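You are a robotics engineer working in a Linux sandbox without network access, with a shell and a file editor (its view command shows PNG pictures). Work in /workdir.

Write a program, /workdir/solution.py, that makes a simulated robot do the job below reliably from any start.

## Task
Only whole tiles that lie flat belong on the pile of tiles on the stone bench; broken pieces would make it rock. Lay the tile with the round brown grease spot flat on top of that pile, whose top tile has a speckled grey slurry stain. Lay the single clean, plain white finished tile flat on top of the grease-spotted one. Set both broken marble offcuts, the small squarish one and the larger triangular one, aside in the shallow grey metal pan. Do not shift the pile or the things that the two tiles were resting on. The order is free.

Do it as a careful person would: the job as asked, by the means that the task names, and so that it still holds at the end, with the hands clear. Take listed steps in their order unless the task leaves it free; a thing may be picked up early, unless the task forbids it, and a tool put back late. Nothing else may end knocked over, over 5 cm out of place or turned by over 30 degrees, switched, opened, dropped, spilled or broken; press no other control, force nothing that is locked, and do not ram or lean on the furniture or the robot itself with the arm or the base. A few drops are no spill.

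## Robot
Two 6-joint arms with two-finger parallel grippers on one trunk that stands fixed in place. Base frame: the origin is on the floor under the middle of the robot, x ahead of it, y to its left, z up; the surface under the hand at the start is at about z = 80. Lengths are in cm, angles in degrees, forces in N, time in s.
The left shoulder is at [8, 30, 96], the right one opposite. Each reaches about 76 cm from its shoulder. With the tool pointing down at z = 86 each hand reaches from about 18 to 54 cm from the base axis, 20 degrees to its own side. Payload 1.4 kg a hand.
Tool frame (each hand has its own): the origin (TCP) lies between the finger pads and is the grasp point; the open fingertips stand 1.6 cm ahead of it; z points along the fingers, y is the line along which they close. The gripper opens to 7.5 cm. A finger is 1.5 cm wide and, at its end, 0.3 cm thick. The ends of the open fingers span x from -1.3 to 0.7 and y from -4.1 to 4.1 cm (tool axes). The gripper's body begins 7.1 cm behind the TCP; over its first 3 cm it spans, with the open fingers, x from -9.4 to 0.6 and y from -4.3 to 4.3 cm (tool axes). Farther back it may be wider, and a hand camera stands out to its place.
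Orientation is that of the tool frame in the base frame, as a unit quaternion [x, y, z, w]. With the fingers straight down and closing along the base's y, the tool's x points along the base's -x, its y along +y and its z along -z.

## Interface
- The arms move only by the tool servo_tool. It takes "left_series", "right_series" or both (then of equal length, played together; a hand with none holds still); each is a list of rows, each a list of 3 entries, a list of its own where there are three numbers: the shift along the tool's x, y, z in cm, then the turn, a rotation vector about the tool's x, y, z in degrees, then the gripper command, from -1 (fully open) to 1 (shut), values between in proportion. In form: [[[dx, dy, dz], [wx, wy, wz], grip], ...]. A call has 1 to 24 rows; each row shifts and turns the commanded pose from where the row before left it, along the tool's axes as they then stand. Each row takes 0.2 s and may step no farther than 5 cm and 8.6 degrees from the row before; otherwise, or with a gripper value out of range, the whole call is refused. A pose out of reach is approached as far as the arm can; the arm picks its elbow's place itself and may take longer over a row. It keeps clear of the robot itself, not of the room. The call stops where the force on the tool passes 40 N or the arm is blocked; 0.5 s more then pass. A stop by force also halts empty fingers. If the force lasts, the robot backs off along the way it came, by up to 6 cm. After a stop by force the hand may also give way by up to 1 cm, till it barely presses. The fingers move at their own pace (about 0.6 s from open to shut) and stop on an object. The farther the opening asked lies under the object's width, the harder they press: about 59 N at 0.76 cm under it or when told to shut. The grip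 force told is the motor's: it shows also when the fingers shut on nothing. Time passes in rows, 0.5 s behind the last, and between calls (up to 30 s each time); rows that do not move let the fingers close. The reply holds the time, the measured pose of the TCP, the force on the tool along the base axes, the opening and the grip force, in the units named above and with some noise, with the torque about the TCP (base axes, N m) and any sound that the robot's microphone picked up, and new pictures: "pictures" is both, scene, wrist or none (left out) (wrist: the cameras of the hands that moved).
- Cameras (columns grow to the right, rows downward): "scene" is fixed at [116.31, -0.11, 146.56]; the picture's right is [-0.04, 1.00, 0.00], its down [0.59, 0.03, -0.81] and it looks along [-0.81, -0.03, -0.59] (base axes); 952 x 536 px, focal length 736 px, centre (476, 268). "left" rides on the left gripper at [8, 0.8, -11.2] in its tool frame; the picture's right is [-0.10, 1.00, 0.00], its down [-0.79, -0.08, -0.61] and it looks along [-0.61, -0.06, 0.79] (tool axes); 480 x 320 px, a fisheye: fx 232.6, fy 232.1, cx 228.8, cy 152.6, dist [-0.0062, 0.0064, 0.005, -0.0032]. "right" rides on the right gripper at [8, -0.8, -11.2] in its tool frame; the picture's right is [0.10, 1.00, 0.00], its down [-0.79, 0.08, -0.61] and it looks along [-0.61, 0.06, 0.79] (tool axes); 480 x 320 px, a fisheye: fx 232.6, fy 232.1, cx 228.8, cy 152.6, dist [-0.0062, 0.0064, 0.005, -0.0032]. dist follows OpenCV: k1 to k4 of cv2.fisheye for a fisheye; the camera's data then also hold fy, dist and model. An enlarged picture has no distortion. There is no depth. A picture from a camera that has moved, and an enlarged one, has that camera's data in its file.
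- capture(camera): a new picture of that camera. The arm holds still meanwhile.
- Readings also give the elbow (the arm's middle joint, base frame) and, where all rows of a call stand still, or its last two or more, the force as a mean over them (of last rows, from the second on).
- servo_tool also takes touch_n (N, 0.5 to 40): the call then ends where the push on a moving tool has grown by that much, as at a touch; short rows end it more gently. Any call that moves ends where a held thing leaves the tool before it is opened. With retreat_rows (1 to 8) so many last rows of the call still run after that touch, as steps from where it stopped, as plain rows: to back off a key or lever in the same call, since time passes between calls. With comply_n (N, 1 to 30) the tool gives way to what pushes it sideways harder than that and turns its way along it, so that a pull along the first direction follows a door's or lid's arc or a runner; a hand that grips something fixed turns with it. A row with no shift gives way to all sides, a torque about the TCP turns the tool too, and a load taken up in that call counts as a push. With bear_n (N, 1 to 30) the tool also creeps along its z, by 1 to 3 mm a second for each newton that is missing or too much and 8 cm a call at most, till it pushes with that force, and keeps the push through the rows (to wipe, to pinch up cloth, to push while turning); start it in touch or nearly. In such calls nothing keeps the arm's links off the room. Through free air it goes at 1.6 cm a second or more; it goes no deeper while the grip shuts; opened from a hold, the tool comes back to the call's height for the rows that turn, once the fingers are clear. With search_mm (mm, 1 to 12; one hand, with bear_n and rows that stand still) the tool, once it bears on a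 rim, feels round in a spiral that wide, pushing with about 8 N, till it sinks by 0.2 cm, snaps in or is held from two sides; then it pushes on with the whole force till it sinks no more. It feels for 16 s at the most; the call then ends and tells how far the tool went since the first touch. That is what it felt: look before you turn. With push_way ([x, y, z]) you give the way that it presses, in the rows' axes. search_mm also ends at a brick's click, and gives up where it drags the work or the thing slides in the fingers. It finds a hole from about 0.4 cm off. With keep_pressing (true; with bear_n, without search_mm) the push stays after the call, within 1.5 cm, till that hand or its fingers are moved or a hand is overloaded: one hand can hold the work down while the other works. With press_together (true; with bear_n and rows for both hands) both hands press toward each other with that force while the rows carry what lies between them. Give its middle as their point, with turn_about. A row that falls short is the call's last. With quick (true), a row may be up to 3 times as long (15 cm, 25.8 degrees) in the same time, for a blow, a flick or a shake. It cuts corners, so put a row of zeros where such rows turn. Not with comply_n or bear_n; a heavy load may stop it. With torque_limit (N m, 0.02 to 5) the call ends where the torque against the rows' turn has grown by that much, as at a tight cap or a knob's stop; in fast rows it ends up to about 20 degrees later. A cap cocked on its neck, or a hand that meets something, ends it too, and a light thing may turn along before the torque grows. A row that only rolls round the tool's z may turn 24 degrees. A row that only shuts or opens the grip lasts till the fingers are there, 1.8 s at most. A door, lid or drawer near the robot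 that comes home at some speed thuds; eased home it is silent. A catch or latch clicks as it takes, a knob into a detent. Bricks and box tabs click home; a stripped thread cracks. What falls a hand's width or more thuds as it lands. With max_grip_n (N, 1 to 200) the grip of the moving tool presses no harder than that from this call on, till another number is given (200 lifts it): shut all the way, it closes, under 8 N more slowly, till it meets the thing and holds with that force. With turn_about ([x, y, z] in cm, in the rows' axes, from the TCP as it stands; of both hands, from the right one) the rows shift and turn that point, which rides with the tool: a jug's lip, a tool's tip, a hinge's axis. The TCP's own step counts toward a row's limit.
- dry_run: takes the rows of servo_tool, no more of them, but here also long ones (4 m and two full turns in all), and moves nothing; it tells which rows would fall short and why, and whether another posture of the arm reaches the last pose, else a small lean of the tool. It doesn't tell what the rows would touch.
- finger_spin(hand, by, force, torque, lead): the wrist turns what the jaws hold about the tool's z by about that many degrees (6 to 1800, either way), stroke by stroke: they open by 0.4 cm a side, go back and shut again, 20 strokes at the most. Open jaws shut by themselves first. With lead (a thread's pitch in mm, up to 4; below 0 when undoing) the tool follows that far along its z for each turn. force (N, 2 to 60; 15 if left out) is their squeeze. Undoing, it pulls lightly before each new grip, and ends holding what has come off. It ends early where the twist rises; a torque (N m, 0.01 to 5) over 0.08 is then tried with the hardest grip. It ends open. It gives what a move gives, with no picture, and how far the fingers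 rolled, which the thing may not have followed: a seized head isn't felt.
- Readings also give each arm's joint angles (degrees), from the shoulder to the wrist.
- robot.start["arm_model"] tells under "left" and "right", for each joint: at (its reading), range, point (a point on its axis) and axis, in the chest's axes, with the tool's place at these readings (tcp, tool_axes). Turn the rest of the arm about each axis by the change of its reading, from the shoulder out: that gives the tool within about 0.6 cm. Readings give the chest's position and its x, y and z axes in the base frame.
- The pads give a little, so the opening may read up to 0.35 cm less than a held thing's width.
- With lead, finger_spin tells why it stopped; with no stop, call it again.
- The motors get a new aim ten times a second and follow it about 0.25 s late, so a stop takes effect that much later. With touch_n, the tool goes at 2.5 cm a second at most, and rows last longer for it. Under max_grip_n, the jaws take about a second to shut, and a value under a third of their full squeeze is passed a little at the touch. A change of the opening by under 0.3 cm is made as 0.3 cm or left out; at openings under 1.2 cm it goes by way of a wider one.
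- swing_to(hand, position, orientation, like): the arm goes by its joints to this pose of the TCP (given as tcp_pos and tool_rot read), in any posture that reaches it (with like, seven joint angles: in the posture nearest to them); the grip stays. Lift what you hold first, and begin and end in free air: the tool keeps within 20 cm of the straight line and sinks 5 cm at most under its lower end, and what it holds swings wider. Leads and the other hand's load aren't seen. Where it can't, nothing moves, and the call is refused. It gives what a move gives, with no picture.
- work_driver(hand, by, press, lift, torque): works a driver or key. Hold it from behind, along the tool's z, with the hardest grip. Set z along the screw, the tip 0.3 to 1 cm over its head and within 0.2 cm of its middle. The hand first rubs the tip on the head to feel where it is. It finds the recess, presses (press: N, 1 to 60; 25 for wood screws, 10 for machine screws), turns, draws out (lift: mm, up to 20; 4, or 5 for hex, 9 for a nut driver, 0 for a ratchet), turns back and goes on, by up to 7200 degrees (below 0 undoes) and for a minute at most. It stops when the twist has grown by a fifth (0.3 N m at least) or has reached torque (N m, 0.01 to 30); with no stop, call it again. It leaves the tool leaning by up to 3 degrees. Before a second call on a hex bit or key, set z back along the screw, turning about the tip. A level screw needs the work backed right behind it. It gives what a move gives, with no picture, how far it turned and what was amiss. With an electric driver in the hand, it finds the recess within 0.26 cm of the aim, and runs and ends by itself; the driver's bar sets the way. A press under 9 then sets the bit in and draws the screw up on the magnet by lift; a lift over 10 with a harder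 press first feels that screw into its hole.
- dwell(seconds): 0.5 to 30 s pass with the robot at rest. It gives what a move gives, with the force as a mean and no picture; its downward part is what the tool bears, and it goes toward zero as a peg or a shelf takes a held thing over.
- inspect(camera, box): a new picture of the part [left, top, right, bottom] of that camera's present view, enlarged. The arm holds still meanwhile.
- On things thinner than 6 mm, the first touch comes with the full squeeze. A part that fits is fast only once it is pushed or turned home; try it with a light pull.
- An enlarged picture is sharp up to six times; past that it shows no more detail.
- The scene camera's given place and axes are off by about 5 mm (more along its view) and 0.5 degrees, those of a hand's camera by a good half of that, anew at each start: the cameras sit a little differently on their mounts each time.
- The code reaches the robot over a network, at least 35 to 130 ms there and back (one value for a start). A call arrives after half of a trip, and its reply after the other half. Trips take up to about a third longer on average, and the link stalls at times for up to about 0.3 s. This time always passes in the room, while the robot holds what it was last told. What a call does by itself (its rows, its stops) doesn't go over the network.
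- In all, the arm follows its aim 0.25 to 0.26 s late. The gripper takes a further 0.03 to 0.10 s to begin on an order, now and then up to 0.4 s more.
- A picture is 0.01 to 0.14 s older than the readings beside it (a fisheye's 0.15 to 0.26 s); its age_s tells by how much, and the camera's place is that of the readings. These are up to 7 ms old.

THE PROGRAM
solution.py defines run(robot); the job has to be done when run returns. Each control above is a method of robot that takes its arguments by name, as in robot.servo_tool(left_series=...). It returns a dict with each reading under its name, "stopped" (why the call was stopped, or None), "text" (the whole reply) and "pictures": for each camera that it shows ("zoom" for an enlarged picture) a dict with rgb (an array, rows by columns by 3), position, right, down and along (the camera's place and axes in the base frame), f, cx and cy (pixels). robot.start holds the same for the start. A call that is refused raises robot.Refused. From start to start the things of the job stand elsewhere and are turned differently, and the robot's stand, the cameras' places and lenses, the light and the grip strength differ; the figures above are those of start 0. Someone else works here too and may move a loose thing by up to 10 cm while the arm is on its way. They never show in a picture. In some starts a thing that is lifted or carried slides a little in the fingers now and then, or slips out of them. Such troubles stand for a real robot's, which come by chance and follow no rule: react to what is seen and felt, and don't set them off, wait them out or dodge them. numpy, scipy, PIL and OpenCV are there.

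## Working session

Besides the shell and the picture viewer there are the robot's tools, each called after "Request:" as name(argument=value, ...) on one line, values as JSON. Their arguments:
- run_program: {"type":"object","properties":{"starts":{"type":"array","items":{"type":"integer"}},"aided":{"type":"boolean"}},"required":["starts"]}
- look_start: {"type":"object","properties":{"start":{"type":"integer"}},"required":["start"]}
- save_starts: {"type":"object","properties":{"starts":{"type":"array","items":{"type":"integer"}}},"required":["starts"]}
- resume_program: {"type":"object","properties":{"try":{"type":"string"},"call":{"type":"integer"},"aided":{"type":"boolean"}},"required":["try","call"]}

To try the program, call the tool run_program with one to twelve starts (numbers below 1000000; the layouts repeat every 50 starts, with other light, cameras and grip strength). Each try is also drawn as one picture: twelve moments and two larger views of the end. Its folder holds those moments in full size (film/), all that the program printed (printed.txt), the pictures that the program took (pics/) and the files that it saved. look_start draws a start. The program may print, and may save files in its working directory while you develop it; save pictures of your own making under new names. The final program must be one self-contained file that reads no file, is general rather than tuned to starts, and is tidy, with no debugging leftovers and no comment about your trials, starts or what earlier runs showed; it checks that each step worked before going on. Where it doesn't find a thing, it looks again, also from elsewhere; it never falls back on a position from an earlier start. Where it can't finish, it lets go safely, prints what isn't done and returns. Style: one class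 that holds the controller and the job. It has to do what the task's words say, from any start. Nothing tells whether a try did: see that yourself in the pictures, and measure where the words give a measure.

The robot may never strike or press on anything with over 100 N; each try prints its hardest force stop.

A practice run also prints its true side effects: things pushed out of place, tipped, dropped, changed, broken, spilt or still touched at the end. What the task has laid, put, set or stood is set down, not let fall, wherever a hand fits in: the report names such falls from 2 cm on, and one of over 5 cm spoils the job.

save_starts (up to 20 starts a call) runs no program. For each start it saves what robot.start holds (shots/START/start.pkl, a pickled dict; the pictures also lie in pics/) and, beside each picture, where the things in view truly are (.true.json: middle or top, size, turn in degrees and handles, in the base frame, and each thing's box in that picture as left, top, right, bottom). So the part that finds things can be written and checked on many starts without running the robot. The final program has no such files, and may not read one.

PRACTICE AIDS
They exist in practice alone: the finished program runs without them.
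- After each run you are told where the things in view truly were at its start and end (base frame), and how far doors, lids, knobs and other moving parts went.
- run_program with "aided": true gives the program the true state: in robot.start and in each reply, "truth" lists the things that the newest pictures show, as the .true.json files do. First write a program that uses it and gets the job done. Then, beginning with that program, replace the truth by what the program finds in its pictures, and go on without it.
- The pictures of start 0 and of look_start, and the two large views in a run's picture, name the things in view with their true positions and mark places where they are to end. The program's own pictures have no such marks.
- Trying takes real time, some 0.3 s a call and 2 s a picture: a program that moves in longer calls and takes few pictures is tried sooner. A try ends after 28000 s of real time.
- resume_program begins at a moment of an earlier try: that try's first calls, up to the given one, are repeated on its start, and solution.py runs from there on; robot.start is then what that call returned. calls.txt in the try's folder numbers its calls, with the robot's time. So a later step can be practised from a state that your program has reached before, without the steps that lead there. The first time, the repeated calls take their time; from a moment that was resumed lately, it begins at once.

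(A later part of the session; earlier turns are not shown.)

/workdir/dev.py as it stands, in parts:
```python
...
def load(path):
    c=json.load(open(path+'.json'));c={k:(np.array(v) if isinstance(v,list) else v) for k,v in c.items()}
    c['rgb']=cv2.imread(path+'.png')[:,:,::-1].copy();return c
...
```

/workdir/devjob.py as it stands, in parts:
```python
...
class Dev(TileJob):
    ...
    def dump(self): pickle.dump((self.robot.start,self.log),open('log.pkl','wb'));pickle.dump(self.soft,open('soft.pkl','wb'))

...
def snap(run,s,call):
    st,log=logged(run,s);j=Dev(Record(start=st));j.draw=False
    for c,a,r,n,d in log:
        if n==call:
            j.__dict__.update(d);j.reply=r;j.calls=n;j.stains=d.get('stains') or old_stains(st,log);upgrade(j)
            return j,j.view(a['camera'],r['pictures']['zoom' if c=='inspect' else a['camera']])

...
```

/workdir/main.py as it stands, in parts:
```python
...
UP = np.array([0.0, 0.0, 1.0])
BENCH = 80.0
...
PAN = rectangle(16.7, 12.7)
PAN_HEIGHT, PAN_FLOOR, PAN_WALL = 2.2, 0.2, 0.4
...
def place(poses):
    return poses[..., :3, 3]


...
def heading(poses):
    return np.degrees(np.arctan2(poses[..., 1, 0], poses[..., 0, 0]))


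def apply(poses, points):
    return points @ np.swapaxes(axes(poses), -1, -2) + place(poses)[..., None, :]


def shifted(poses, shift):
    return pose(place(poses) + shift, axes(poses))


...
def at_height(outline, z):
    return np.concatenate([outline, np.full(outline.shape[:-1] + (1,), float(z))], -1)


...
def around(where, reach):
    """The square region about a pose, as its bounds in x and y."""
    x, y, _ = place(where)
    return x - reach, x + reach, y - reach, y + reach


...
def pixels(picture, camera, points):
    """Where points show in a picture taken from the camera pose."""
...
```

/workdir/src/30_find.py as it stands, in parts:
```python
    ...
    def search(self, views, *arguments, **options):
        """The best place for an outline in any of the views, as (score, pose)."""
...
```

```bash
cd /workdir && cat src/20_est.py src/40_space.py
```

```text
    # -------------------------------------------------------------- the filter

    def new_slot(self, deviations):
        slot = len(self.state) + np.arange(len(deviations))
        self.state = np.pad(self.state, (0, len(slot)))
        self.doubt = np.pad(self.doubt, (0, len(slot)))
        self.doubt[slot, slot] = np.square(deviations)
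        return slot

    def set_doubt(self, thing, deviations):
        """Forget how well a thing's pose was known."""
        self.doubt[thing.slot], self.doubt[:, thing.slot] = 0, 0
        self.doubt[thing.slot, thing.slot] = np.square(deviations)

    def loosen(self, thing, deviations):
        """Allow that a thing has moved a little; a held one turns about the TCP."""
        gain = (lever(place(thing.pose)) if thing.holder else np.eye(6)) * deviations
        self.doubt[np.ix_(thing.slot, thing.slot)] += gain @ gain.T

    def add_thing(self, name, kind, outline, height, where, deviations, mass=0.0):
        """Note a thing as a prism under the outline; its kind tells how its edges look."""
        slot = self.things[name].slot if name in self.things else self.new_slot(deviations)
        thing = Record(name=name, kind=kind, outline=outline, height=height, pose=where,
                       slot=slot, mass=mass, holder=None, fallen=False)
        self.things[name] = thing
        self.set_doubt(thing, deviations)
        return thing

    def forget(self, name):
        """Give up a thing's pose, but keep it in mind as a place to search."""
        if name in self.things:
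            self.last_places[name] = self.things.pop(name).pose

    def where(self, thing):
        return thing.pose if thing.holder is None else self.tool(thing.holder) @ thing.pose

    def age_drift(self, hand):
        """The farther an arm has moved, the less is known of its drift."""
        arm, now = self.arms[hand], self.reading(hand)
        step = step_between(arm.seen_at, now)
        keep = np.exp(-(norm(step[:3]) + 0.3 * norm(step[3:]) + 0.5) / 25)
        drift = arm.slot[-6:]
        self.state[drift] *= keep
        self.doubt[drift] *= keep
        self.doubt[:, drift] *= keep
        self.doubt[drift, drift] += (1 - keep ** 2) * np.square(DRIFT_DOUBT)
        arm.seen_at = now

    def hand_gain(self, hand, point):
        """How the filter's state nudges a pose that rides on the hand at this point."""
        gain = np.zeros((6, len(self.state)))
        reading = self.reading(hand)
        gain[:, self.arms[hand].slot] = lever(point - place(reading)) @ self.error_basis(hand, reading)
        return gain

    def thing_gain(self, thing):
        if thing.holder is None:
            gain, frame = np.zeros((6, len(self.state))), np.eye(3)
        else:
            gain = self.hand_gain(thing.holder, place(self.where(thing)))
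            frame = axes(self.tool(thing.holder))
        gain[:, thing.slot] = np.kron(np.eye(2), frame)
        return gain

    @staticmethod
    def stated_camera(picture):
        frame = np.transpose([picture["right"], picture["down"], picture["along"]])
        return pose(picture["position"], Rotation.from_matrix(frame).as_matrix())

    def camera(self, source):
        """Where a camera truly is."""
        if source == "scene":
            return nudged(self.stated_camera(self.scene), self.state[self.scene_slot])
        arm = self.arms[source]
        return self.tool(source) @ nudged(arm.mount, self.state[arm.mount_slot])

    def camera_gain(self, source):
        if source == "scene":
            gain = np.zeros((6, len(self.state)))
            gain[:, self.scene_slot] = np.eye(6)
        else:
            gain = self.hand_gain(source, place(self.camera(source)))
            gain[:, self.arms[source].mount_slot] = np.kron(np.eye(2), axes(self.tool(source)))
        return gain

    def correct(self, change):
        """Add a change to the state; the things' shares go straight into their poses."""
        self.state = self.state + change
        for thing in self.things.values():
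            thing.pose = nudged(thing.pose, self.state[thing.slot])
            self.state[thing.slot] = 0

    # -------------------------------------------------------------- matching edges

    def view(self, source, picture):
        """A picture as channels in which the edges of each kind of thing have about unit contrast."""
        rgb = cv2.GaussianBlur(picture["rgb"].astype(np.float32), (0, 0), 0.6)
        grey = rgb.mean(2)
        tint = np.median(rgb[..., 2]) / np.median(rgb[..., 0])
        wood = (tint * rgb[..., 0] - rgb[..., 2]) / (grey + 25)
        channels = {"marble": grey / 35, "offcut": np.log(grey + 10) / 0.35, "pan": np.log(grey + 10) / 0.12,
                    "rack": np.minimum(wood, 0.35) / 0.1, "wheel": -grey / 14}
        return self.refresh(Record(source=source, picture=picture, reply=self.reply,
                                   rgb=rgb, grey=grey, channels=channels))

    def refresh(self, view):
        """Note in a view where its camera and the arms now are."""
        view.camera = self.camera(view.source)
        view.arms = {hand: self.arm_balls(hand, self.tool(hand), self.width(hand)) for hand in HANDS}
        return view

    def edges(self, thing, eye):
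        """The edges of a thing that show from the eye, as start, end and a direction that
        points to the edge's outer side, in the thing's own axes."""
        top, foot = at_height(thing.outline, 0), at_height(thing.outline, -thing.height)
        normals = at_height(outward(thing.outline), 0)
        facing = ((eye - top) * normals).sum(1) > 0
        found = []
        for i, normal in enumerate(normals):
            j = (i + 1) % len(top)
            if thing.kind != "wheel" and eye[2] > 0.5 and not (thing.kind == "rack" and facing[i]):
                found.append((top[i], top[j], normal))
            if facing[i] and thing.height <= SLAB:
                found.append((foot[i], foot[j], -UP))
                if eye[2] <= 0.5:
                    found.append((top[i], top[j], UP))
            if facing[i] != facing[j] and thing.kind in ("rack", "wheel"):
                found.append((top[j], foot[j] + 1.2 * UP, normals[j if facing[i] else i]))
        return found

    def edge_points(self, view, thing):
        """Points along a thing's edges that nothing hides, each with its edge's directions."""
        where = self.where(thing)
        rows = []
        for start, end, out in self.edges(thing, place(np.linalg.inv(where) @ view.camera)):
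            count = int(np.clip(norm(end - start) * 2, 8, 20))
            rows += [(start + share * (end - start), unit(end - start), out)
                     for share in np.linspace(0.08, 0.92, count)]
        rows = np.array(rows).reshape(-1, 3, 3)
        return rows[self.visible(view, apply(where, rows[:, 0]), thing)]

    def visible(self, view, points, own=None):
        """Which points lie in the picture with no arm and no other thing in front of them."""
        if len(points) > 3000:
            return np.concatenate([self.visible(view, part, own) for part in np.array_split(points, 2)])
        eye = place(view.camera)
        rays, reach = unit(eye - points), norm(eye - points)
        path = points[:, None] + np.geomspace(0.5, 24, 22)[:, None] * rays[:, None]
        within = np.geomspace(0.5, 24, 22) < reach[:, None]
        result = ~in_frame(view.grey, pixels(view.picture, view.camera, points))
        for thing in self.things.values():
            if thing is not own and thing.kind != "pan":
                result |= ((distance(self.prism(thing), path) < 0.02) & within).any(1)
        for hand, (centres, radii) in view.arms.items():
            offsets = centres - eye
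            radii = np.where(norm(offsets) < radii + 5, 0, radii + (0.55 if hand == view.source else 1.2))
            depth = -rays @ offsets.T
            miss = np.square(offsets).sum(1) - np.square(depth)
            result |= ((miss < radii ** 2) & (depth > 0) & (depth < reach[:, None])).any(1)
        return ~result

    def edge_profiles(self, view, camera, poses, seen, offsets):
        """For each edge point: the contrast at pixel offsets across the edge, and how
        nudges of the camera and of the things move the point across it."""
        profiles, slopes, scales = [], [], []
        for k, (where, (thing, rows)) in enumerate(zip(poses, seen)):
            points = apply(where, rows[:, 0])
            spots = pixels(view.picture, camera, points)
            motion = np.stack([pixels(view.picture, camera, points + 0.01 * axis) - spots
                               for axis in np.eye(3)], 1) / 0.01
            along, out = (np.einsum("ni,nij->nj", rows[:, i] @ axes(where).T, motion) for i in (1, 2))
            across = unit(along[:, ::-1] * [1, -1])
            across *= np.sign((across * out).sum(1))[:, None]
            push = np.einsum("nij,nj->ni", motion, across)
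            slope = np.zeros((len(points), 6 + 6 * len(seen)))
            slope[:, :6] = -np.c_[push, np.radians(np.cross(points - place(camera), push))]
            slope[:, 6 + 6 * k:12 + 6 * k] = np.c_[push, np.radians(np.cross(points - place(where), push))]
            line = spots[:, None] + offsets[:, None] * across[:, None]
            image = view.channels[thing.kind]
            inner = sample(image, line - across[:, None])
            profile = inner - sample(image, line + across[:, None])
            if thing.kind in ("marble", "offcut"):
                lit = (rows[:, 2, 2:] == 0) & (not thing.fallen)
                profile = np.where(lit, profile * np.clip(inner - 2.6, 0, 1), np.abs(profile))
            profiles.append(profile * in_frame(image, line, 1))
            slopes.append(slope)
            scales.append(norm(push))
        return np.concatenate(profiles), np.concatenate(slopes), np.concatenate(scales)

    def best_guess(self, merit, offsets, slopes):
        """Anneal over the filter's uncertainty for the nudges that put most points on edges."""
        _, strength, directions = np.linalg.svd(slopes, full_matrices=False)
        directions = directions[strength > 0.3 * np.sqrt(len(slopes))]
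        if not len(directions):
            return np.zeros(slopes.shape[1])
        slopes = slopes @ directions.T
        pitch = offsets[1] - offsets[0]
        crowd = self.random.normal(0, 1.2, (3000, len(directions)))
        crowd[0] = 0
        rows = np.arange(len(slopes))
        for blur in np.geomspace(max(offsets[-1] / 10, 1.0), 0.7, 7):
            soft = gaussian_filter1d(maximum_filter1d(merit, int(blur / pitch) | 1, axis=1),
                                     blur / pitch, axis=1, mode="constant")
            soft[:, [0, -1]] = 0
            index = np.clip((crowd @ slopes.T - offsets[0]) / pitch + 0.5, 0, len(offsets) - 1).astype(int)
            score = soft[rows, index].sum(1) / 4 - np.square(crowd).sum(1) / 2
            best = crowd[np.argsort(-score)[:60]]
            spread = np.linalg.inv(np.eye(len(directions)) + slopes.T @ slopes / (len(rows) * blur ** 2))
            jumps = self.random.multivariate_normal(np.zeros(len(spread)), spread * 0.4, 1500)
            pairs = best[self.random.integers(60, size=(3, 1500))]
            crowd = np.r_[best, pairs[0] + 0.5 * (pairs[1] - pairs[2]) * (np.arange(1500) % 2)[:, None] + jumps]
        return best[0] @ directions

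    def match(self, view, things):
        """Fit the things' edges to a picture.  Gives the fit and, by name, the share of each
        thing's visible edges that was found."""
        camera = view.camera
        seen = [(thing, self.edge_points(view, thing)) for thing in things]
        seen = [(thing, rows) for thing, rows in seen if len(rows) >= 8]
        if not seen:
            return None, {}
        poses = [self.where(thing) for thing, _ in seen]
        gain = np.concatenate([self.camera_gain(view.source)] + [self.thing_gain(t) for t, _ in seen])
        root = np.linalg.cholesky(gain @ self.doubt @ gain.T + 1e-6 * np.eye(len(gain)))

        def profiles_at(guess, offsets):
            steps = (root @ guess).reshape(-1, 6)
            profiles, slopes, scales = self.edge_profiles(
                view, nudged(camera, steps[0]), nudged(np.array(poses), steps[1:]), seen, offsets)
            return profiles, slopes @ root, scales

        guess = np.zeros(len(gain))
        reach = np.clip(3.5 * norm(profiles_at(guess, np.zeros(1))[1]).max(), 5, 90)
        offsets = np.arange(-reach, reach, 0.5)
        profiles, slopes, _ = profiles_at(guess, offsets)
        worth = np.concatenate([np.where(rows[:, 2, 2] < 0, 0.4, 1.0) for _, rows in seen])
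        guess = self.best_guess(worth[:, None] * np.tanh(np.maximum(profiles - 0.1, 0)), offsets, slopes)
        slack = np.concatenate([np.full(len(rows), 0.12 if thing.kind in ("rack", "wheel") else 0.03)
                                for thing, rows in seen])
        for window in (5.0, 3.5, 2.5, 2.0, 2.0):
            offsets = np.arange(-window, window + 0.01, 0.125)
            profiles, slopes, scales = profiles_at(guess, offsets)
            peaks = (profiles[:, 1:-1] >= profiles[:, :-2]) & (profiles[:, 1:-1] > profiles[:, 2:])
            merit = peaks * np.tanh(profiles[:, 1:-1]) * np.exp(-np.square(offsets[1:-1] / window))
            index = merit.argmax(1)
            miss = offsets[index + 1]
            found = (merit.max(1) > 0) & (profiles[np.arange(len(miss)), index + 1] > 0.3)
            noise = np.hypot(0.35, slack * scales)
            change = np.zeros(len(guess))
            for _ in range(4):
                rest = miss - slopes @ change
                weight = found / (1 + np.square(rest / (noise * window / 1.5))) / (8 * noise ** 2)
                information = np.eye(len(guess)) + (slopes.T * weight) @ slopes
                change = np.linalg.solve(information, (slopes.T * weight) @ miss - guess)
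            guess = guess + change
        found &= np.abs(miss - slopes @ change) < np.maximum(2 * noise, 1.0)
        shares = {}
        for (thing, rows), hits in zip(seen, np.split(found, np.cumsum([len(r) for _, r in seen]))):
            level = rows[:, 2, 2] == 0
            shares[thing.name] = max(hits.mean(), hits[level].mean() if level.sum() >= 12 else 0)
        return Record(gain=gain, root=root, guess=guess, information=information), shares

    def observe(self, view, things, need=FOUND):
        """Update the filter with those of the things that the picture shows where they are
        expected.  Gives, by name, the share of edges found; hidden things are left out."""
        if view.source != "scene":
            self.age_drift(view.source)
        self.refresh(view)
        result, things = {}, list(things)
        while things:
            fit, shares = self.match(view, things)
            result.update(shares)
            if not shares:
                break
            worst = min(shares, key=shares.get)
            if shares[worst] >= need:
                link = self.doubt @ np.linalg.solve(fit.root, fit.gain).T
                self.doubt -= link @ (np.eye(len(fit.guess)) - np.linalg.inv(fit.information)) @ link.T
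                self.correct(link @ fit.guess)
                self.refresh(view)
                break
            things = [thing for thing in things if thing.name != worst]
        return result

    def take_in(self, view):
        """Observe all that a picture shows: the tiles together, then each other thing by itself."""
        covered = ("pile", *self.stacked)[:-1]
        things = [thing for name, thing in self.things.items() if name != "pan" and name not in covered]
        tiles = [thing for thing in things if thing.name in ("pile", *TILES) and thing.holder is None]
        shares = self.observe(view, tiles)
        for thing in things:
            if thing.name not in ("pile", *TILES) or thing.holder:
                shares.update(self.observe(view, [thing]))
        return shares
    # -------------------------------------------------------------- free space

    def prism(self, thing):
        """The upright prism that a thing takes up, as outline, bottom and top."""
        where = self.where(thing)
        if thing.fallen:
            corners = apply(where, slab_corners(thing.outline))
            return corners[ConvexHull(corners[:, :2]).vertices, :2], corners[:, 2].min(), corners[:, 2].max()
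        top = place(where)[2]
        return apply(where, at_height(thing.outline, 0))[:, :2], top - thing.height, top

    @staticmethod
    def rim(slab):
        """Points along the lower edges of a tile or offcut, in its own axes."""
        sides = np.roll(slab.outline, 1, 0) - slab.outline
        return at_height(np.concatenate([slab.outline + share * sides for share in np.arange(6) / 6]), -SLAB)

    @staticmethod
    def finger_points(opening):
        points = []
        for z in [*np.arange(FINGER_TIP, -5, -0.65), FINGER_Z[0]]:
            spread = np.linspace(FINGER_EDGE, np.interp(z, FINGER_Z, FINGER_X), 3 + int(FINGER_TIP - z))
            depth = opening / 2 + np.array([0, np.interp(z, FINGER_Z, FINGER_THICK)])
            points += [[x, side * y, z] for x, y, side in product(spread, depth, (-1, 1))]
        return np.array(points)

    def arm_balls(self, hand, tools, opening):
        """The arm as balls (centres, radii); the fingers come first, as bare points."""
        fingers = self.finger_points(opening)
        rail = list(product(np.linspace(-8.4, -0.4, 5), np.linspace(-3.2, 3.2, 5), [-8.0]))
        barrel = [[-4.4, 0, z] for z in (-11, -14, -17, -20)]
        stalk = [[x, 0, -11.4] for x in (0, 2, 4, 6)] + [place(self.arms[hand].mount)]
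        local = np.concatenate([fingers, rail, barrel, [[-8.2, 0, -10]], stalk])
        radii = [0.0] * len(fingers) + [1.3] * len(rail) + [3.3] * 4 + [2.0] + [0.8] * 4 + [1.9]
        joints = self.joints_for(hand, tools)
        _, points, _ = self.forward(hand, np.where(np.isnan(joints), self.arms[hand].at, joints))
        shares = np.linspace(0, 0.8, 5)[:, None]
        links = [points[..., i:i + 1, :] * (1 - shares) + points[..., i + 1:i + 2, :] * shares for i in (1, 2)]
        centres = np.concatenate([apply(tools, local), links[0][..., 2:, :], links[1], points[..., 3:5, :]], -2)
        return centres, np.array(radii + [4.5] * 8 + [4.0] * 2)

    def solids(self, skip):
        """Prisms for the robot's trunk and for the things that stand on the bench."""
        found = [TRUNK] if "pile" in self.things else [TRUNK, UNSURVEYED]
        for thing in self.things.values():
            if thing.holder is not None or thing.name in skip:
                continue
            outline, bottom, top = self.prism(thing)
            middle = outline.mean(0)
            if thing.kind == "pan":
                outer, inner = (middle + scale * (outline - middle) for scale in (1.03, 0.92))
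                found += [(np.array([outer[i - 1], outer[i], inner[i], inner[i - 1]]), bottom, top)
                          for i in range(4)]
            else:
                found.append((outline, bottom, top))
            if thing.kind == "rack":
                found.append((middle + 1.08 * (outline - middle), bottom, bottom + 2))
        return found

    def room(self, points, skip=()):
        """How far points lie from the trunk and from the things on the bench."""
        return reduce(np.minimum, (distance(solid, points) for solid in self.solids(skip)))

    def clearance(self, hand, tools, opening, skip=(), load=None):
        """How far the arm and its load stay from everything but the things to skip, with the
        hand at these poses and the other one, if empty, at rest.  The fingers are allowed
        closer than the rest of the arm."""
        centres, radii = self.arm_balls(hand, tools, opening)
        bulky = radii > 0
        if load is not None:
            rim = self.rim(load)
            centres = np.concatenate([centres, apply(tools @ load.pose, rim)], -2)
            radii, bulky = np.pad(radii, (0, len(rim))), np.pad(bulky, (0, len(rim)))
        gaps = np.minimum(centres[..., 2] - BENCH + 1.5 * ~bulky, self.room(centres, skip))
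        other = HANDS[1 - HANDS.index(hand)]
        balls, sizes = self.arm_balls(other, self.tool(other) if self.arms[other].load else self.rest_pose(other), OPEN)
        apart = norm(centres[..., bulky, None, :] - balls[sizes > 1.5]) - sizes[sizes > 1.5] - 6
        gaps[..., bulky] = np.minimum(gaps[..., bulky], apart.min(-1))
        return (gaps - radii - 0.4 * bulky).min(-1)
```

```bash
cd /workdir && cat src/50_move.py src/60_tiles.py
```

```text
    # -------------------------------------------------------------- moving

    def call(self, control, **arguments):
        self.reply = {**self.reply, **getattr(self.robot, control)(**arguments)}
        return self.reply

    def steer(self, hand, aims, **options):
        """Send the steps from each aim to the next.  False if the hand was stopped on the way."""
        sizes = norm(step_between(aims[:-1], aims[1:]).reshape(-1, 2, 3))
        aims = np.concatenate([aims[:1], *map(self.between, aims, aims[1:], (sizes / ROW).max(1).astype(int) + 1)])
        steps = step_between(aims[:-1], aims[1:]).reshape(-1, 2, 3) @ axes(aims[:-1])
        grip = float(np.clip(1 - 2 * self.arms[hand].opening / OPEN, -1, 1))
        rows = [[*step.tolist(), grip] for step in steps]
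        for first in range(0, len(rows), 24):
            if self.call("servo_tool", **{hand + "_series": rows[first:first + 24]}, **options)["stopped"]:
                return False
        return True

    def send(self, hand, path, **options):
        """Lead the hand from its present reading through these.  Each joint's aim runs ahead by
        as much as friction holds it back, so it changes sides where the joint turns round."""
        arm, path = self.arms[hand], np.concatenate([self.reading(hand)[None], path])
        leads = [arm.lead]
        for change in np.nan_to_num(np.diff(self.joints_for(hand, path), axis=0)):
            leads.append(np.clip(leads[-1] + 5 * change, -FRICTION, FRICTION))
        arm.lead = leads[-1]
        return self.steer(hand, self.to_command(hand, path, np.array(leads)), **options)

    def bear(self, hand, share):
        """Take up a share of the load's weight, or hand it over, without moving."""
        before = self.to_command(hand, self.reading(hand))
        self.arms[hand].borne = share
        after = self.to_command(hand, self.reading(hand))
        return self.steer(hand, np.concatenate([before[None], self.between(before, after, 5)]))

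    def grip(self, hand, opening, steps=1):
        """Open or shut the fingers on the spot."""
        for value in np.linspace(self.width(hand), opening, steps + 1)[1:]:
            self.arms[hand].opening = value
            self.send(hand, np.array([self.reading(hand)] * 2))

    def shut(self, hand, width):
        """Close the fingers gently to a thing's width, and then squeeze with a single order;
        a small last step might be left out, and the grip would stay weak."""
        self.grip(hand, width, steps=max(1, int((self.width(hand) - width) / 0.6)))
        self.grip(hand, 0.0)

    @staticmethod
    def between(start, end, count):
        return nudged(start, np.linspace(0, 1, count + 1)[1:, None] * step_between(start, end))

    def line(self, hand, goal, pace=2.0, settle=0, **options):
        """Move straight to a true pose, so many cm a row, and then work off the joints' lag."""
        goal = self.to_reading(hand, goal, 3)
        for attempt in range(settle + 1):
            step = step_between(self.reading(hand), goal)
            if attempt and norm(step[:3]) < 0.12 and norm(step[3:]) < 0.5:
                break
            count = int(max(norm(step[:3]), norm(step[3:]) / 2.5) / min(pace, 3.0)) + 1
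            if not self.send(hand, self.between(self.reading(hand), goal, count), **options):
                return False
        return True

    def reach(self, hand, goal, pace=2.0, settle=0):
        if not self.line(hand, goal, pace, settle):
            raise Setback(f"the {hand} hand was stopped: {self.reply['stopped']}")

    def creep(self, hand, goal, pace, settle):
        """Move straight in short legs, each of which makes up for what the last one missed."""
        here = self.tool(hand)
        for leg in self.between(here, goal, int(norm(place(goal) - place(here)) / 1.6) + 1)[:-1]:
            self.reach(hand, leg, pace)
        self.reach(hand, goal, pace, settle)

    def route(self, hand, goal, room):
        """Joint angles along the shortest way to a pose that keeps well clear of everything."""
        arm, here = self.arms[hand], self.tool(hand)
        opening = max(self.width(hand), arm.opening)

        def joints(tool):
            return self.joints_for(hand, self.to_reading(hand, tool, 3))

        def eased(tool):
            options = [shifted(tool, rise * UP - back * tool[:3, 2])
                       for rise, back in ((6, 0), (12, 0), (0, 6), (8, 6), (16, 6))]
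            return [[]] + [[joints(option)] for option in options if self.leeway(hand, option) > 0]

        start, end = self.joints_for(hand, self.reading(hand)), joints(goal)
        if np.isnan(start).any():
            start = np.array(self.reply[hand + "_joint angles"])[JOINTS]
        middles = [[], [joints(self.rest_pose(hand))], [(start + end) / 2 - [0, 20, 10, -20, 0, 0]]]
        ways = [np.array([start, *first, *middle, *last, end])
                for first, middle, last in product(eased(here), middles, eased(goal))]
        ways.sort(key=lambda way: norm(np.diff(way, axis=0)).sum())
        need = np.minimum(self.clearance(hand, np.array([here, goal]), opening, load=arm.load) - 0.2, room)
        best, best_spare = None, -1.0
        for way in ways:
            way = np.concatenate([np.linspace(a, b, int(np.abs(b - a).max() / 4) + 2)
                                  for a, b in zip(way, way[1:])])
            if np.isnan(way).any() or (way[1:] < arm.limits[:, 0] - 3).any() or (way[1:] > arm.limits[:, 1] + 3).any():
                continue
            tools = self.to_true(hand, self.forward(hand, way)[0])
            wanted = np.minimum(room, (need + 0.15 * norm(place(tools)[:, None] - place(tools)[[0, -1]])).min(1))
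            spare = (self.clearance(hand, tools, opening, load=arm.load) - wanted).min()
            if spare > best_spare:
                best, best_spare = way, spare
            if spare >= 0:
                break
        if best is None:
            raise Setback(f"the {hand} hand finds no clear way")
        return best

    def travel(self, hand, goal, room=3.0, pace=3.2):
        """Bring the hand to a true pose through free air, by its joints."""
        way = self.route(hand, goal, room)
        fine = np.concatenate([np.linspace(a, b, 8, endpoint=False) for a, b in zip(way, way[1:])] + [way[-1:]])
        tools = self.forward(hand, fine)[0]
        steps = step_between(tools[:-1], tools[1:])
        rows = np.cumsum(np.maximum(norm(steps[:, :3]), norm(steps[:, 3:]) / 2.2)) / pace
        marks = np.linspace(0, rows[-1], int(rows[-1]) + 2)[1:]
        path = tools[1:][np.minimum(np.searchsorted(rows, marks), len(rows) - 1)]
        if not self.send(hand, path):
            raise Setback(f"the {hand} hand was stopped: {self.reply['stopped']}")
        self.reach(hand, goal)

    def rest_pose(self, hand):
        return hand_pose([30, 44 * SIDES[hand], BENCH + 22], 30 * SIDES[hand], 75)

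    def rest(self, hand):
        if norm(place(self.tool(hand)) - place(self.rest_pose(hand))) > 4:
            self.travel(hand, self.rest_pose(hand))

    def make_room_for(self, hand):
        other = HANDS[1 - HANDS.index(hand)]
        if self.arms[other].load is None:
            self.rest(other)

    # -------------------------------------------------------------- looking

    def capture(self, source):
        return self.view(source, self.call("capture", camera=source)["pictures"][source])

    def zoom_view(self, thing, margin=20):
        """An enlarged picture of the part of the scene camera's view that holds a thing."""
        spots = pixels(self.scene, self.camera("scene"), apply(self.where(thing), at_height(1.25 * thing.outline, 0)))
        size = np.array(self.scene["rgb"].shape[1::-1])
        low, high = np.maximum(spots.min(0) - margin, 0), np.minimum(spots.max(0) + margin, size)
        if (high - low < 1.5 * margin).any():
            return None
        box = [int(edge) for edge in (*low, *high)]
        return self.view("scene", self.call("inspect", camera="scene", box=box)["pictures"]["zoom"])

    def look(self, hand):
        """Update the things, and the arm, from the hand's camera."""
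        return self.take_in(self.capture(hand))

    def watch(self, things, need=FOUND):
        """Update each of the things from an enlarged scene picture."""
        shares = {}
        for thing in things:
            view = self.zoom_view(thing)
            shares.update(self.observe(view, [thing], need) if view else {})
        return shares

    def sight(self, hand, thing, close=False):
        """Make sure with the hand's camera, or else the scene's, that a thing is where it was or
        close to there.  From close by, the fingers and their shadow may hide much of it, and
        steep faces hardly stand out from the bench."""
        view = self.capture(hand)
        if self.take_in(view).get(thing.name, close) >= (0.3 if close else FOUND) or thing.fallen:
            return
        if not close:
            self.loosen(thing, [1, 1, 0.05, 0, 0, 5])
            if self.observe(view, [thing], need=0.7).get(thing.name, 0) >= 0.7:
                return
        if self.watch([thing], need=0.7).get(thing.name, 0) < 0.7:
            raise Setback(f"the {thing.name} is not where it was")
        self.look(hand)

    def approach(self, thing, planner):
        """Bring a hand to where it sees a thing closely, until the plan made from there holds."""
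        hand = None
        for _ in range(4):
            plan = planner(thing)
            step = step_between(self.tool(plan.hand), plan.path[0])
            if plan.hand == hand and norm(step[:3]) < 3 and norm(step[3:]) < 15:
                self.arms[hand].opening = plan.opening
                return plan
            hand = plan.hand
            self.make_room_for(hand)
            self.arms[hand].opening = plan.opening
            self.travel(hand, plan.path[0])
            self.sight(hand, thing)
        return plan

    # -------------------------------------------------------------- holding

    def take_hold(self, hand, thing, where, deviations):
        thing.origin, thing.holder, thing.pose = thing.pose, hand, np.linalg.inv(self.tool(hand)) @ where
        self.arms[hand].load, self.arms[hand].borne = thing, 0.0
        self.set_doubt(thing, deviations)

    def let_go(self, thing, z):
        """Note that a thing now lies flat with its top at height z."""
        where = self.where(thing)
        self.arms[thing.holder].load, thing.holder, thing.fallen = None, None, False
        thing.pose = pose([*place(where)[:2], z], turn(heading(where) * UP))
        self.set_doubt(thing, [0.7, 0.7, 0.1, 0.05, 0.05, 4])

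    def check_hold(self, thing):
        """Make sure that a thing is still between the fingers, shut them again if they have
        gone slack, and see where it has slid to."""
        for _ in range(4):
            if self.reply[thing.holder + "_grip_force"] < 25:
                self.grip(thing.holder, 0.0)
        self.loosen(thing, [0.7, 0.05, 0.7, 3, 5, 3] if thing.name in TILES else [0.4, 0.1, 0.4, 2, 5, 2])
        if thing.name in TILES and self.watch([thing]).get(thing.name, 1) < FOUND:
            self.loosen(thing, [1.5, 0.1, 1.5, 6, 15, 6])
            self.watch([thing])
        self.look(thing.holder)
        if self.width(thing.holder) < 0.4:
            raise Setback(f"the {thing.name} slipped out of the fingers")

    # -------------------------------------------------------------- the tiles

    @staticmethod
    def finger_face():
        z, x = np.meshgrid(np.arange(FINGER_TIP, -6.7, -0.3), np.arange(FINGER_EDGE, -9.5, -0.285))
        return np.c_[x.ravel(), 0 * x.ravel(), z.ravel()][(x >= np.interp(z, FINGER_Z, FINGER_X)).ravel()]

    def overhang(self, grips):
        """How far a tile must overhang the pile for the lower finger to stay clear of it."""
        points = apply(grips, self.finger_face())
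        return np.where(np.abs(points[..., 1]) < 6.6, points[..., 0], -9).max(-1) + 7.5 + 0.7

    @staticmethod
    def seat(tile):
        """How a tile rests, with the end to be pinched towards its -x."""
        return tile.pose if tile.fallen else levelled(tile.pose)

    def pinches(self, tile):
        """Ways to pinch a tile by its faces clear of what it rests on: the tool's pose in the
        tile's axes, the overhang that the lower finger needs on the pile, and a cost."""
        face = self.finger_face()
        spots = np.array(list(product(np.arange(-8, -4, 0.2), np.arange(-6.6, 6.7, 0.2), [-SLAB / 2])))
        found = []
        for roll, yaw in product((-90, 90), range(-60, 61, 10)):
            grips = hand_pose(spots, yaw, 0, roll)
            points = apply(grips, face)[..., :2]
            under = outside(TILE, points) < 0
            count = under.sum(1)
            middle = (points * under[..., None]).sum(1) / np.maximum(count, 1)[:, None]
            spread = (points - middle[:, None]) * under[..., None]
            spread = np.swapaxes(spread, 1, 2) @ spread / np.maximum(count, 1)[:, None, None]
            sag = norm(np.linalg.solve(spread + 1e-3 * np.eye(2), middle[..., None])[..., 0])
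            overhang = self.overhang(grips)
            usable = (count > 25) & (overhang < 5.2) & ~(under & (face[:, 2] < -4)).any(1)
            grips, overhang, sag = grips[usable], overhang[usable], sag[usable]
            fingers = apply(self.seat(tile) @ grips, self.finger_points(3.2 + 1.5 * tile.fallen))
            gap = np.minimum(self.room(fingers, [tile.name]), fingers[..., 2] - BENCH - 1).min(1)
            cost = sag + 40 * np.maximum(0.9 - gap, 0) + 8 * np.maximum(overhang - 3.5, 0)
            order = np.flatnonzero(gap > 0.5)[np.argsort(cost[gap > 0.5])]
            found += [Record(grip=grips[i], overhang=overhang[i], cost=cost[i])
                      for i in (order[::8] if tile.fallen else order[:40:4])]
        return found

    def laid_pose(self, overhang, tip=0):
        """Where the tile is to be when it is let go over the pile."""
        return tipped(levelled(self.things[self.top].pose) @ pose([-overhang, 0, SLAB]), 7.5, tip)

    @staticmethod
    def pinch_path(grip, normal=UP):
        """The poses from which a hand looks at a tile with this normal and slides on to it."""
        ahead = unit(grip[:3, 2] - (grip[:3, 2] @ normal) * normal)
        before = nudged(grip, np.r_[-4.5 * ahead, 4 * np.cross(normal, ahead)])
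        return np.array([shifted(before, 8 * UP), before, grip])

    @staticmethod
    def carry_path(start, end):
        height = max(place(start)[2], place(end)[2]) + 3.5
        return np.array([start, *(shifted(tool, (height - place(tool)[2]) * UP) for tool in (start, end)), end])

    def along(self, corners):
        return np.concatenate([corners[:1], *(self.between(a, b, 6) for a, b in zip(corners, corners[1:]))])

    def tip_costs(self, hand, paths, tiles):
        """The cost of each tilt of a tile, by how near to their stops it brings the joints."""
        spare = np.minimum(self.leeway(hand, paths[..., 1, :, :]), self.leeway(hand, paths[..., 2, :, :], tiles) + 2)
        return (2.5 * TIPS + self.stretch(hand, paths[..., 2, :, :])
                + 3 * np.maximum(6 - spare, 0) + 1000 * (spare < 1.5))

    def plan_tile(self, tile):
        """The cheapest pinch with which one arm can take the tile to the pile.  Where the wrist
        cannot hold the tool level, the tile is tipped as it is taken or laid."""
        seat, support = self.seat(tile), self.things[tile.name + " support"]
        pivot = min(7.5, apply(np.linalg.inv(seat) @ support.pose, at_height(support.outline, 0))[:, 0].max())
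        options, plans = self.pinches(tile), []
        takes = np.array([[tipped(seat, pivot, tip) for tip in TIPS[:1 if tile.fallen else None]]] * len(options))
        lays = np.array([[self.laid_pose(option.overhang, tip) for tip in TIPS] for option in options])
        paths = [np.array([[self.pinch_path(where @ option.grip, normal) for where in row]
                           for option, row in zip(options, wheres)])
                 for wheres, normal in ((takes, seat[:3, 2]), (lays, UP))]
        for hand in HANDS if options else ():
            costs, here = [self.tip_costs(hand, *ends) for ends in zip(paths, (takes, lays))], self.tool(hand)
            for option, take, lay, take_cost, lay_cost in zip(options, *paths, *costs):
                for tip, path, cost in zip(TIPS, take, take_cost):
                    detour = norm(step_between(here, path[0])[3:]) > 15
                    plans.append(Record(hand=hand, grip=option.grip, pivot=pivot, tip=tip, path=path,
                                        lay=lay[lay_cost.argmin()],
                                        opening=min(OPEN, 3.2 + 1.5 * tile.fallen + 0.45 * tip),
                                        cost=option.cost + cost + lay_cost.min() + 6 * detour))
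        for plan in sorted(plans, key=lambda plan: plan.cost)[:400]:
            if plan.cost < 1000 and self.is_clear(plan, tile):
                return plan
        raise Setback(f"no way to pinch the {tile.name}")

    def is_clear(self, plan, tile):
        """Whether the arm can follow a plan for a tile without touching anything else."""
        carry = self.along(self.carry_path(plan.path[2], plan.lay[2]))
        stages = [(self.along(plan.path), plan.opening, None), (self.along(plan.lay[1:]), 4.0, None)]
        if tile.fallen:
            stages += [(self.between(plan.path[2], shifted(plan.path[2], 5 * UP), 3), SLAB, None)]
        else:
            stages += [(carry, SLAB, None), (carry[4:-4], SLAB, Record(outline=TILE, pose=np.linalg.inv(plan.grip)))]
        return all(self.leeway(plan.hand, path).min() > 0
                   and self.clearance(plan.hand, path, opening, [tile.name], load).min() > 0.4
                   for path, opening, load in stages)

    def take_tile(self, tile):
        """Slide the fingers on to a tile, pinch it and take up its weight."""
        plan = self.approach(tile, self.plan_tile)
        hand = plan.hand

        def pinched():
            return tipped(self.seat(tile), plan.pivot, plan.tip)

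        self.reach(hand, self.pinch_path(pinched() @ plan.grip, self.seat(tile)[:3, 2])[1], settle=2)
        self.sight(hand, tile, close=True)
        self.creep(hand, pinched() @ plan.grip, pace=0.8, settle=2)
        self.look(hand)
        self.shut(hand, SLAB + 0.1)
        if not 0.5 < self.width(hand) < 1.4:
            raise Setback(f"the fingers did not close on the {tile.name}")
        tile.pose = self.seat(tile)
        self.take_hold(hand, tile, pinched(), [0.1, 0.2, 0.1, 1, 1, 1])
        self.bear(hand, 1.0)

    def plan_laying(self, tile):
        """Where to let the tile go, as it now sits in the fingers, and by how much it is tipped."""
        grip = np.linalg.inv(tile.pose)
        wheres = np.array([self.laid_pose(self.overhang(grip), tip) for tip in TIPS])
        paths = np.array([self.pinch_path(where @ grip) for where in wheres])
        best = self.tip_costs(tile.holder, paths, wheres).argmin()
        return wheres[best] @ grip, TIPS[best]

    def lay_tile(self, tile):
        """Carry a tile over the pile and lower it, checking at each stage how it sits in the fingers."""
        hand, here = tile.holder, self.tool(tile.holder)
        lifted = shifted(here, 5 * UP) if tile.fallen else self.carry_path(here, self.plan_laying(tile)[0])[1]
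        self.reach(hand, lifted, pace=1.2, settle=1)
        self.check_hold(tile)
        goal = self.plan_laying(tile)[0]
        if tile.fallen:
            self.travel(hand, shifted(goal, 3.5 * UP), room=2.0, pace=1.5)
            tile.fallen = False
        self.reach(hand, shifted(goal, max(3.5, place(self.tool(hand))[2] - place(goal)[2]) * UP), pace=1.2, settle=1)
        for height in (1.3, 0.0):
            self.check_hold(tile)
            goal, tip = self.plan_laying(tile)
            self.reach(hand, shifted(goal, height * UP), pace=0.8, settle=3)
        self.release_tile(tile, place(self.laid_pose(0))[2], tip)

    def release_tile(self, tile, z, tip):
        """Hand a tile's weight over, open the fingers little by little and draw them out."""
        hand, here = tile.holder, self.tool(tile.holder)
        self.bear(hand, 0.0)
        self.let_go(tile, z)
        for opening in np.geomspace(1.6, min(OPEN, 4.5 + 0.5 * tip), 4):
            self.grip(hand, opening)
            self.reach(hand, here)
        self.creep(hand, self.pinch_path(here)[1], pace=1.2, settle=1)
        self.reach(hand, self.pinch_path(here)[0], pace=1.2)

    def misfit(self, tile):
        """A tile's pose in the axes of the place where it would lie flush on the pile."""
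        return np.linalg.inv(self.laid_pose(0)) @ levelled(tile.pose)

    def on_pile(self, tile):
        return not (tile.holder or tile.fallen) and (np.abs(place(self.misfit(tile))) < [7.0, 5.5, 0.7]).all()

    def is_flush(self, tile, tolerance):
        misfit = self.misfit(tile)
        return (self.on_pile(tile) and norm(place(misfit)[:2]) < tolerance
                and abs(heading(misfit)) < 4.5 * tolerance)

    def push_path(self, tile, normal, pitch):
        """The poses by which a hand pushes one side of a tile into line: from where it looks, from
        where it starts, and where it ends.  An end is pushed with the sloping edges of both open
        fingers, a flank with the back of one."""
        edge = pose([*(normal * TILE[0]), 0], turn(np.degrees(np.arctan2(-normal[1], -normal[0])) * UP))
        grip = hand_pose([0, 0, 0], 0, pitch) @ pose([-np.interp(0.7, FINGER_Z, FINGER_X), 0, -0.7])
        if normal[1]:
            grip = pose([-NARROW / 2 - 0.5, 1.6 * normal[1], 0], turn(90 * normal[1] * UP)) @ grip
        start = levelled(tile.pose) @ edge @ pose([-RUN_UP, 0, 0])
        end = self.laid_pose(0) @ edge @ pose([-0.35, 0, 0])
        end = end @ pose([0, place(np.linalg.inv(end) @ start)[1], 0])
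        return np.array([shifted(start, 5 * UP), start, end]) @ grip

    def plan_push(self, tile):
        """A hand and its way for pushing the side of the tile that juts out most."""
        normals, plans = outward(TILE), []
        juts = (apply(self.misfit(tile), at_height(TILE, 0))[:, :2] @ normals.T).max(0) - (TILE * normals).sum(1)
        normal = normals[juts.argmax()]
        opening = NARROW if normal[1] else OPEN
        for hand, pitch in product(HANDS, (52, 48, 56, 60, 44, 66, 40)):
            path = self.push_path(tile, normal, pitch)
            spare = self.leeway(hand, self.along(path)).min()
            if spare > 0 and self.clearance(hand, self.along(path)[:7], opening).min() > 0.5:
                near = norm(place(self.tool(hand)) - place(path[0])) < 15
                cost = abs(pitch - 52) - min(spare, 12) + self.stretch(hand, path[2]) - 3 * near
                plans.append(Record(hand=hand, normal=normal, pitch=pitch, path=path, opening=opening, cost=cost))
        if not plans:
            raise Setback(f"no way to push the {tile.name} into line")
        return min(plans, key=lambda plan: plan.cost)

    def push_tile(self, tile):
        """Push a tile once towards its place on the pile."""
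        plan = self.approach(tile, self.plan_push)
        self.reach(plan.hand, plan.path[1], settle=2)
        self.look(plan.hand)
        above, start, end = self.push_path(tile, plan.normal, plan.pitch)
        self.creep(plan.hand, end, pace=0.5, settle=1)
        for tool in (start, above):
            self.reach(plan.hand, tool)
        push = place(end) - place(start)
        tile.pose = pose(place(tile.pose) + push * max(0, 1 - RUN_UP / norm(push)), axes(self.laid_pose(0)))
        self.set_doubt(tile, [0.7, 0.7, 0.1, 0.05, 0.05, 3])

    def stack_tile(self, tile):
        """Lay a tile on the pile, and push it until a picture shows it in line."""
        if tile.holder is None and not self.on_pile(tile):
            self.take_tile(tile)
        if tile.holder:
            self.lay_tile(tile)
        for pushes in range(5):
            view = self.zoom_view(tile)
            seen = view and self.observe(view, [tile]).get(tile.name, 0) >= FOUND and self.on_pile(tile)
            if not seen or not pushes and self.is_flush(tile, 2) and not self.recognise([view], tile):
                self.forget(tile.name)
                raise Setback(f"the {tile.name} is not on the pile")
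            if self.is_flush(tile, min(0.8 + 0.1 * pushes + 0.2 * self.setbacks[tile.name], 1.4)):
                self.stacked.append(tile.name)
                return
            self.push_tile(tile)
        raise Setback(f"the {tile.name} is not in line with the pile")
```

```bash
cd /workdir && grep -n -E "FIND|Setb|^##" runs/039_start153/dev.txt | cut -c1-150 | head -60; ls runs/039_start153 | grep -E "o00(59|7[0-2])|o03(14|2[01])"
```

```text
39:FIND pan 32 9 True [-0.15  0.1   0.  ]/-1.0
40:FIND triangular offcut 32 9 True [ 0.6 -1.1  0. ]/-1.0
41:FIND small offcut 32 9 True [ 0.2 -0.1  0. ]/3.0
44:## bring 34 t=29 ['triangular offcut']
45:## take_offcut 34 t=29 ['triangular offcut']
68:FIND confirm pan 59 False [-0.15  0.1   0.  ]/-1.0
73:FIND pan 72 5 False False
74:Setback: the pan is not where it was
75:## bring 73 t=95 ['triangular offcut']
86:FIND confirm pan 79 True [ 0.45 -0.5   0.  ]/0.5
87:## set_offcut_down 79 t=99 ['triangular offcut']
98:## bring 90 t=110 ['small offcut']
99:## take_offcut 90 t=110 ['small offcut']
130:FIND confirm pan 115 True [-1.15 -0.1   0.  ]/0.5
131:## set_offcut_down 115 t=148 ['small offcut']
138:Setback: the small offcut needs another grip to go into the pan
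139:## review 129 t=164 []
184:FIND pan 154 9 True [-0.65 -0.4   0.  ]/-1.0
185:## bring 154 t=191 ['grease-spotted tile']
186:## take_tile 154 t=191 ['grease-spotted tile']
205:## lay_tile 175 t=227 ['grease-spotted tile']
221:## release_tile 187 t=238 ['grease-spotted tile', np.float64(91.61619508540372), np.float64(0.0)]
236:## push_tile 201 t=253 ['grease-spotted tile']
254:## bring 213 t=268 ['finished tile']
255:## take_tile 213 t=268 ['finished tile']
276:## lay_tile 238 t=308 ['finished tile']
295:## release_tile 256 t=325 ['finished tile', np.float64(92.58758687108566), np.float64(0.0)]
310:## push_tile 271 t=340 ['finished tile']
328:## bring 285 t=357 ['small offcut']
329:## take_offcut 285 t=357 ['small offcut']
362:FIND confirm pan 314 False [-0.65 -0.4   0.  ]/-1.0
365:FIND pan 321 3 False False
366:Setback: the pan is not where it was
367:## put_back 322 t=401 ['small offcut']
368:## set_offcut_down 322 t=401 ['small offcut']
375:## review 335 t=416 []
420:FIND pan 360 9 True [ 0.6 -0.9  0. ]/2.0
421:## bring 360 t=440 ['small offcut']
422:## take_offcut 360 t=440 ['small offcut']
454:Setback: the left hand was stopped: stopped in row 5 (left hand): the held thing left the tool; the commanded pose is now the measured one
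456:## review 382 t=479 []
501:FIND pan 407 9 True [-0.15  0.35  0.  ]/2.0
502:FIND small offcut 407 9 True [-0.1  0.2  0. ]/-2.0
503:## bring 407 t=504 ['small offcut']
504:## take_offcut 407 t=504 ['small offcut']
531:FIND confirm pan 433 True [ 0.05 -0.65  0.  ]/3.5
532:## set_offcut_down 433 t=547 ['small offcut']
543:## review 446 t=560 []
588:FIND pan 475 9 True [ 0.35 -0.9   0.  ]/2.0
```

```bash
cd /workdir && cat off.py | head -60; cat > p1.py <<'E'
from devjob import *
run,s=int(sys.argv[1]),int(sys.argv[2]);ims=[]
for call in map(int,sys.argv[3:]):
    j,v=snap(run,s,call);pan=j.things['pan']
    score, where = j.search([v], "pan", PAN, BENCH + PAN_HEIGHT / 2, around(pan.pose, 13), 0.2, heading(pan.pose) + np.arange(-6, 7, 1.5), unseen=0.5)
    print(call,score,place(where),heading(where),'known',place(pan.pose),heading(pan.pose),'true',j.T['pan']['centre'],j.T['pan']['yaw'])
    im=cv2.resize(v.picture['rgb'][...,::-1].copy(),None,fx=1.5,fy=1.5)
    for w,c in((shifted(pan.pose,-1.1*UP),(0,255,0)),(where,(0,0,255))):
        pts=np.concatenate([np.linspace(a,b,12) for a,b in zip(PAN,np.roll(PAN,-1,0))])
        for p in pixels(v.picture,v.camera,apply(w,at_height(pts,0))): cv2.circle(im,tuple(int(x) for x in p*1.5),1,c,-1)
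    ims.append(im)
cv2.imwrite('p1.png',np.hstack(ims))
E
timeout 200 python p1.py 39 153 59 314
```

```text
from main import *
import pickle,json,time,sys
np.set_printoptions(precision=int(__import__("os").environ.get("PR",2)),suppress=True,linewidth=170)
def start(s): return pickle.load(open(f'/workdir/shots/{s}/start.pkl','rb'))
def truth(s):
    d={}
    for t in json.load(open(f'/workdir/shots/{s}/pics/000_scene.true.json'))['things']:
        n={'slurry-stained tile':'pile','settling pan':'pan','drying rack':'rack','spare polishing wheel':'wheel'}.get(t['name'],t['name'])
        if n=='marble offcut': n='small offcut' if t['size'][0]<5 else 'triangular offcut'
        d[n]=t
    return d
def job(s): return TileJob(Record(start=start(s)))
def overlay(j,view,things,k=2):
    im=cv2.resize(view.picture['rgb'][:,:,::-1],None,fx=k,fy=k,interpolation=cv2.INTER_CUBIC);cam=j.camera(view.source)
    for t in things:
        rows=j.edge_points(view,t)
        for u in pixels(view.picture,cam,apply(j.where(t),rows[:,0])): cv2.circle(im,tuple(((u+.5)*k*16-8).astype(int)),16,(0,0,255),-1,cv2.LINE_AA,4)
    return im
def inject(j,T,dev=None):
    g=lambda n:pose(T[n]['centre'][:2]+[T[n]['foot_top_z'][1]],turn(T[n]['yaw']*UP))
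    r=pose(rotation=turn(-90*UP));d=dev or [.02,.02,.02,.02,.02,.05]
    for n in('pile','grease-spotted tile','finished tile'):
        j.add_thing(n,'marble',TILE,11. if n=='pile' else 1.,levelled(g(n)@r),d,.49)
    j.add_thing('rack','rack',RACK,7.,g('rack')@r,d);j.add_thing('wheel','wheel',WHEEL,12.5,g('wheel'),d)
    j.add_thing('pan','pan',PAN,2.2,g('pan')@r,d)
def parked(j):
    for h in HANDS:
        p=j.rest_pose(h);j.reply={**j.reply,h+'_tcp_pos':place(p),h+'_tool_rot':Rotation.from_matrix(axes(p)).as_quat()}
def logged(run,s): return pickle.load(open(f'/workdir/runs/{run:03d}_start{s}/log.pkl','rb'))
S8=[2,5,7,8,9,10,12,14,19,25,28,39]
59 0.58937067 [ 47.05 -10.6   81.1 ] 81.0 known [35.25 -8.   82.2 ] 75.0 true [35.4, -8.1, 81.1] 166.0
314 0.56304896 [ 37.15 -21.3   81.1 ] 81.0 known [34.75 -8.5  82.2 ] 75.0 true [35.4, -8.1, 81.1] 166.0
```

View /workdir/p1.png

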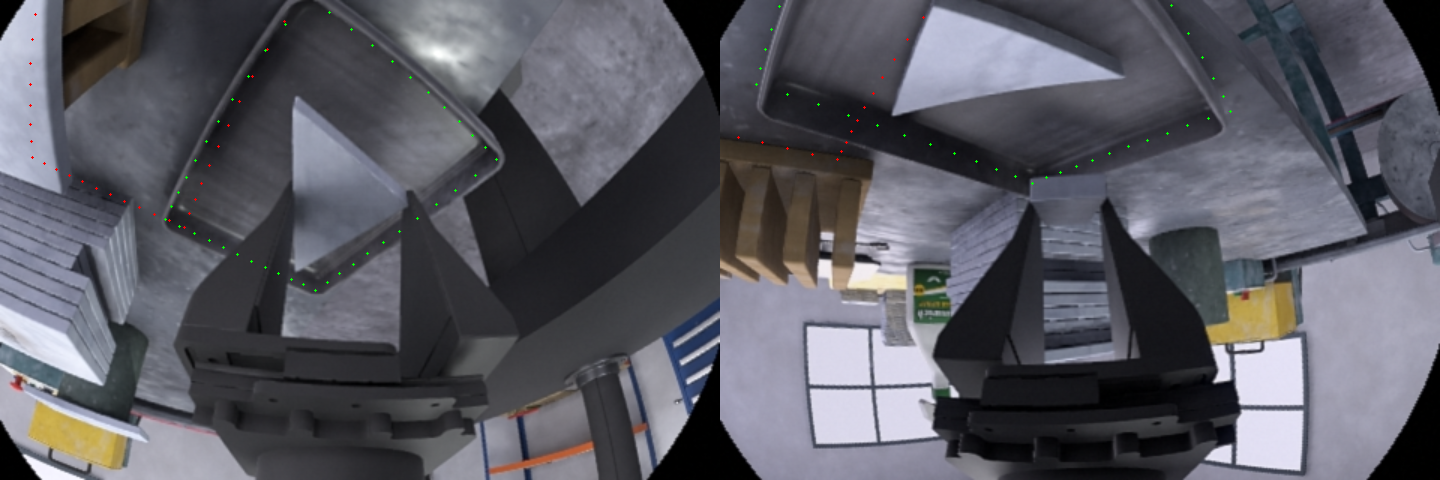

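```bash
cd /workdir && cat > p2.py <<'E'
from devjob import *
import glob,re
out=[]
for d in sorted(glob.glob('runs/0[23]*_start*')):
    if not os.path.exists(d+'/log.pkl') or not os.path.exists(d+'/dev.txt'): continue
    cs=[(int(m[1]),m[2]) for m in re.finditer(r'FIND confirm pan (\d+) (\w+)',open(d+'/dev.txt').read())]
    if not cs: continue
    try: st,log=pickle.load(open(d+'/log.pkl','rb'))
    except Exception as e: print(d,e);continue
    for c,a,r,n,dd in log:
        for call,res in cs:
            if n==call and 'pan' in dd['T']:
                out.append((d,call,res,a['camera'],{k:v for k,v in r.items() if k!='truth'},dd,{k:v for k,v in st.items() if k!='pictures'},{k:v for k,v in st['pictures']['scene'].items() if k!='rgb'}))
    del st,log
print(len(out),sum(o[2]=='False' for o in out))
pickle.dump(out,open('pans.pkl','wb'))
E
timeout 550 python p2.py; ls -la pans.pkl
```

```text
51 7
-rw-r--r-- 1 agent agent 30554899 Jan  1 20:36 pans.pkl
```

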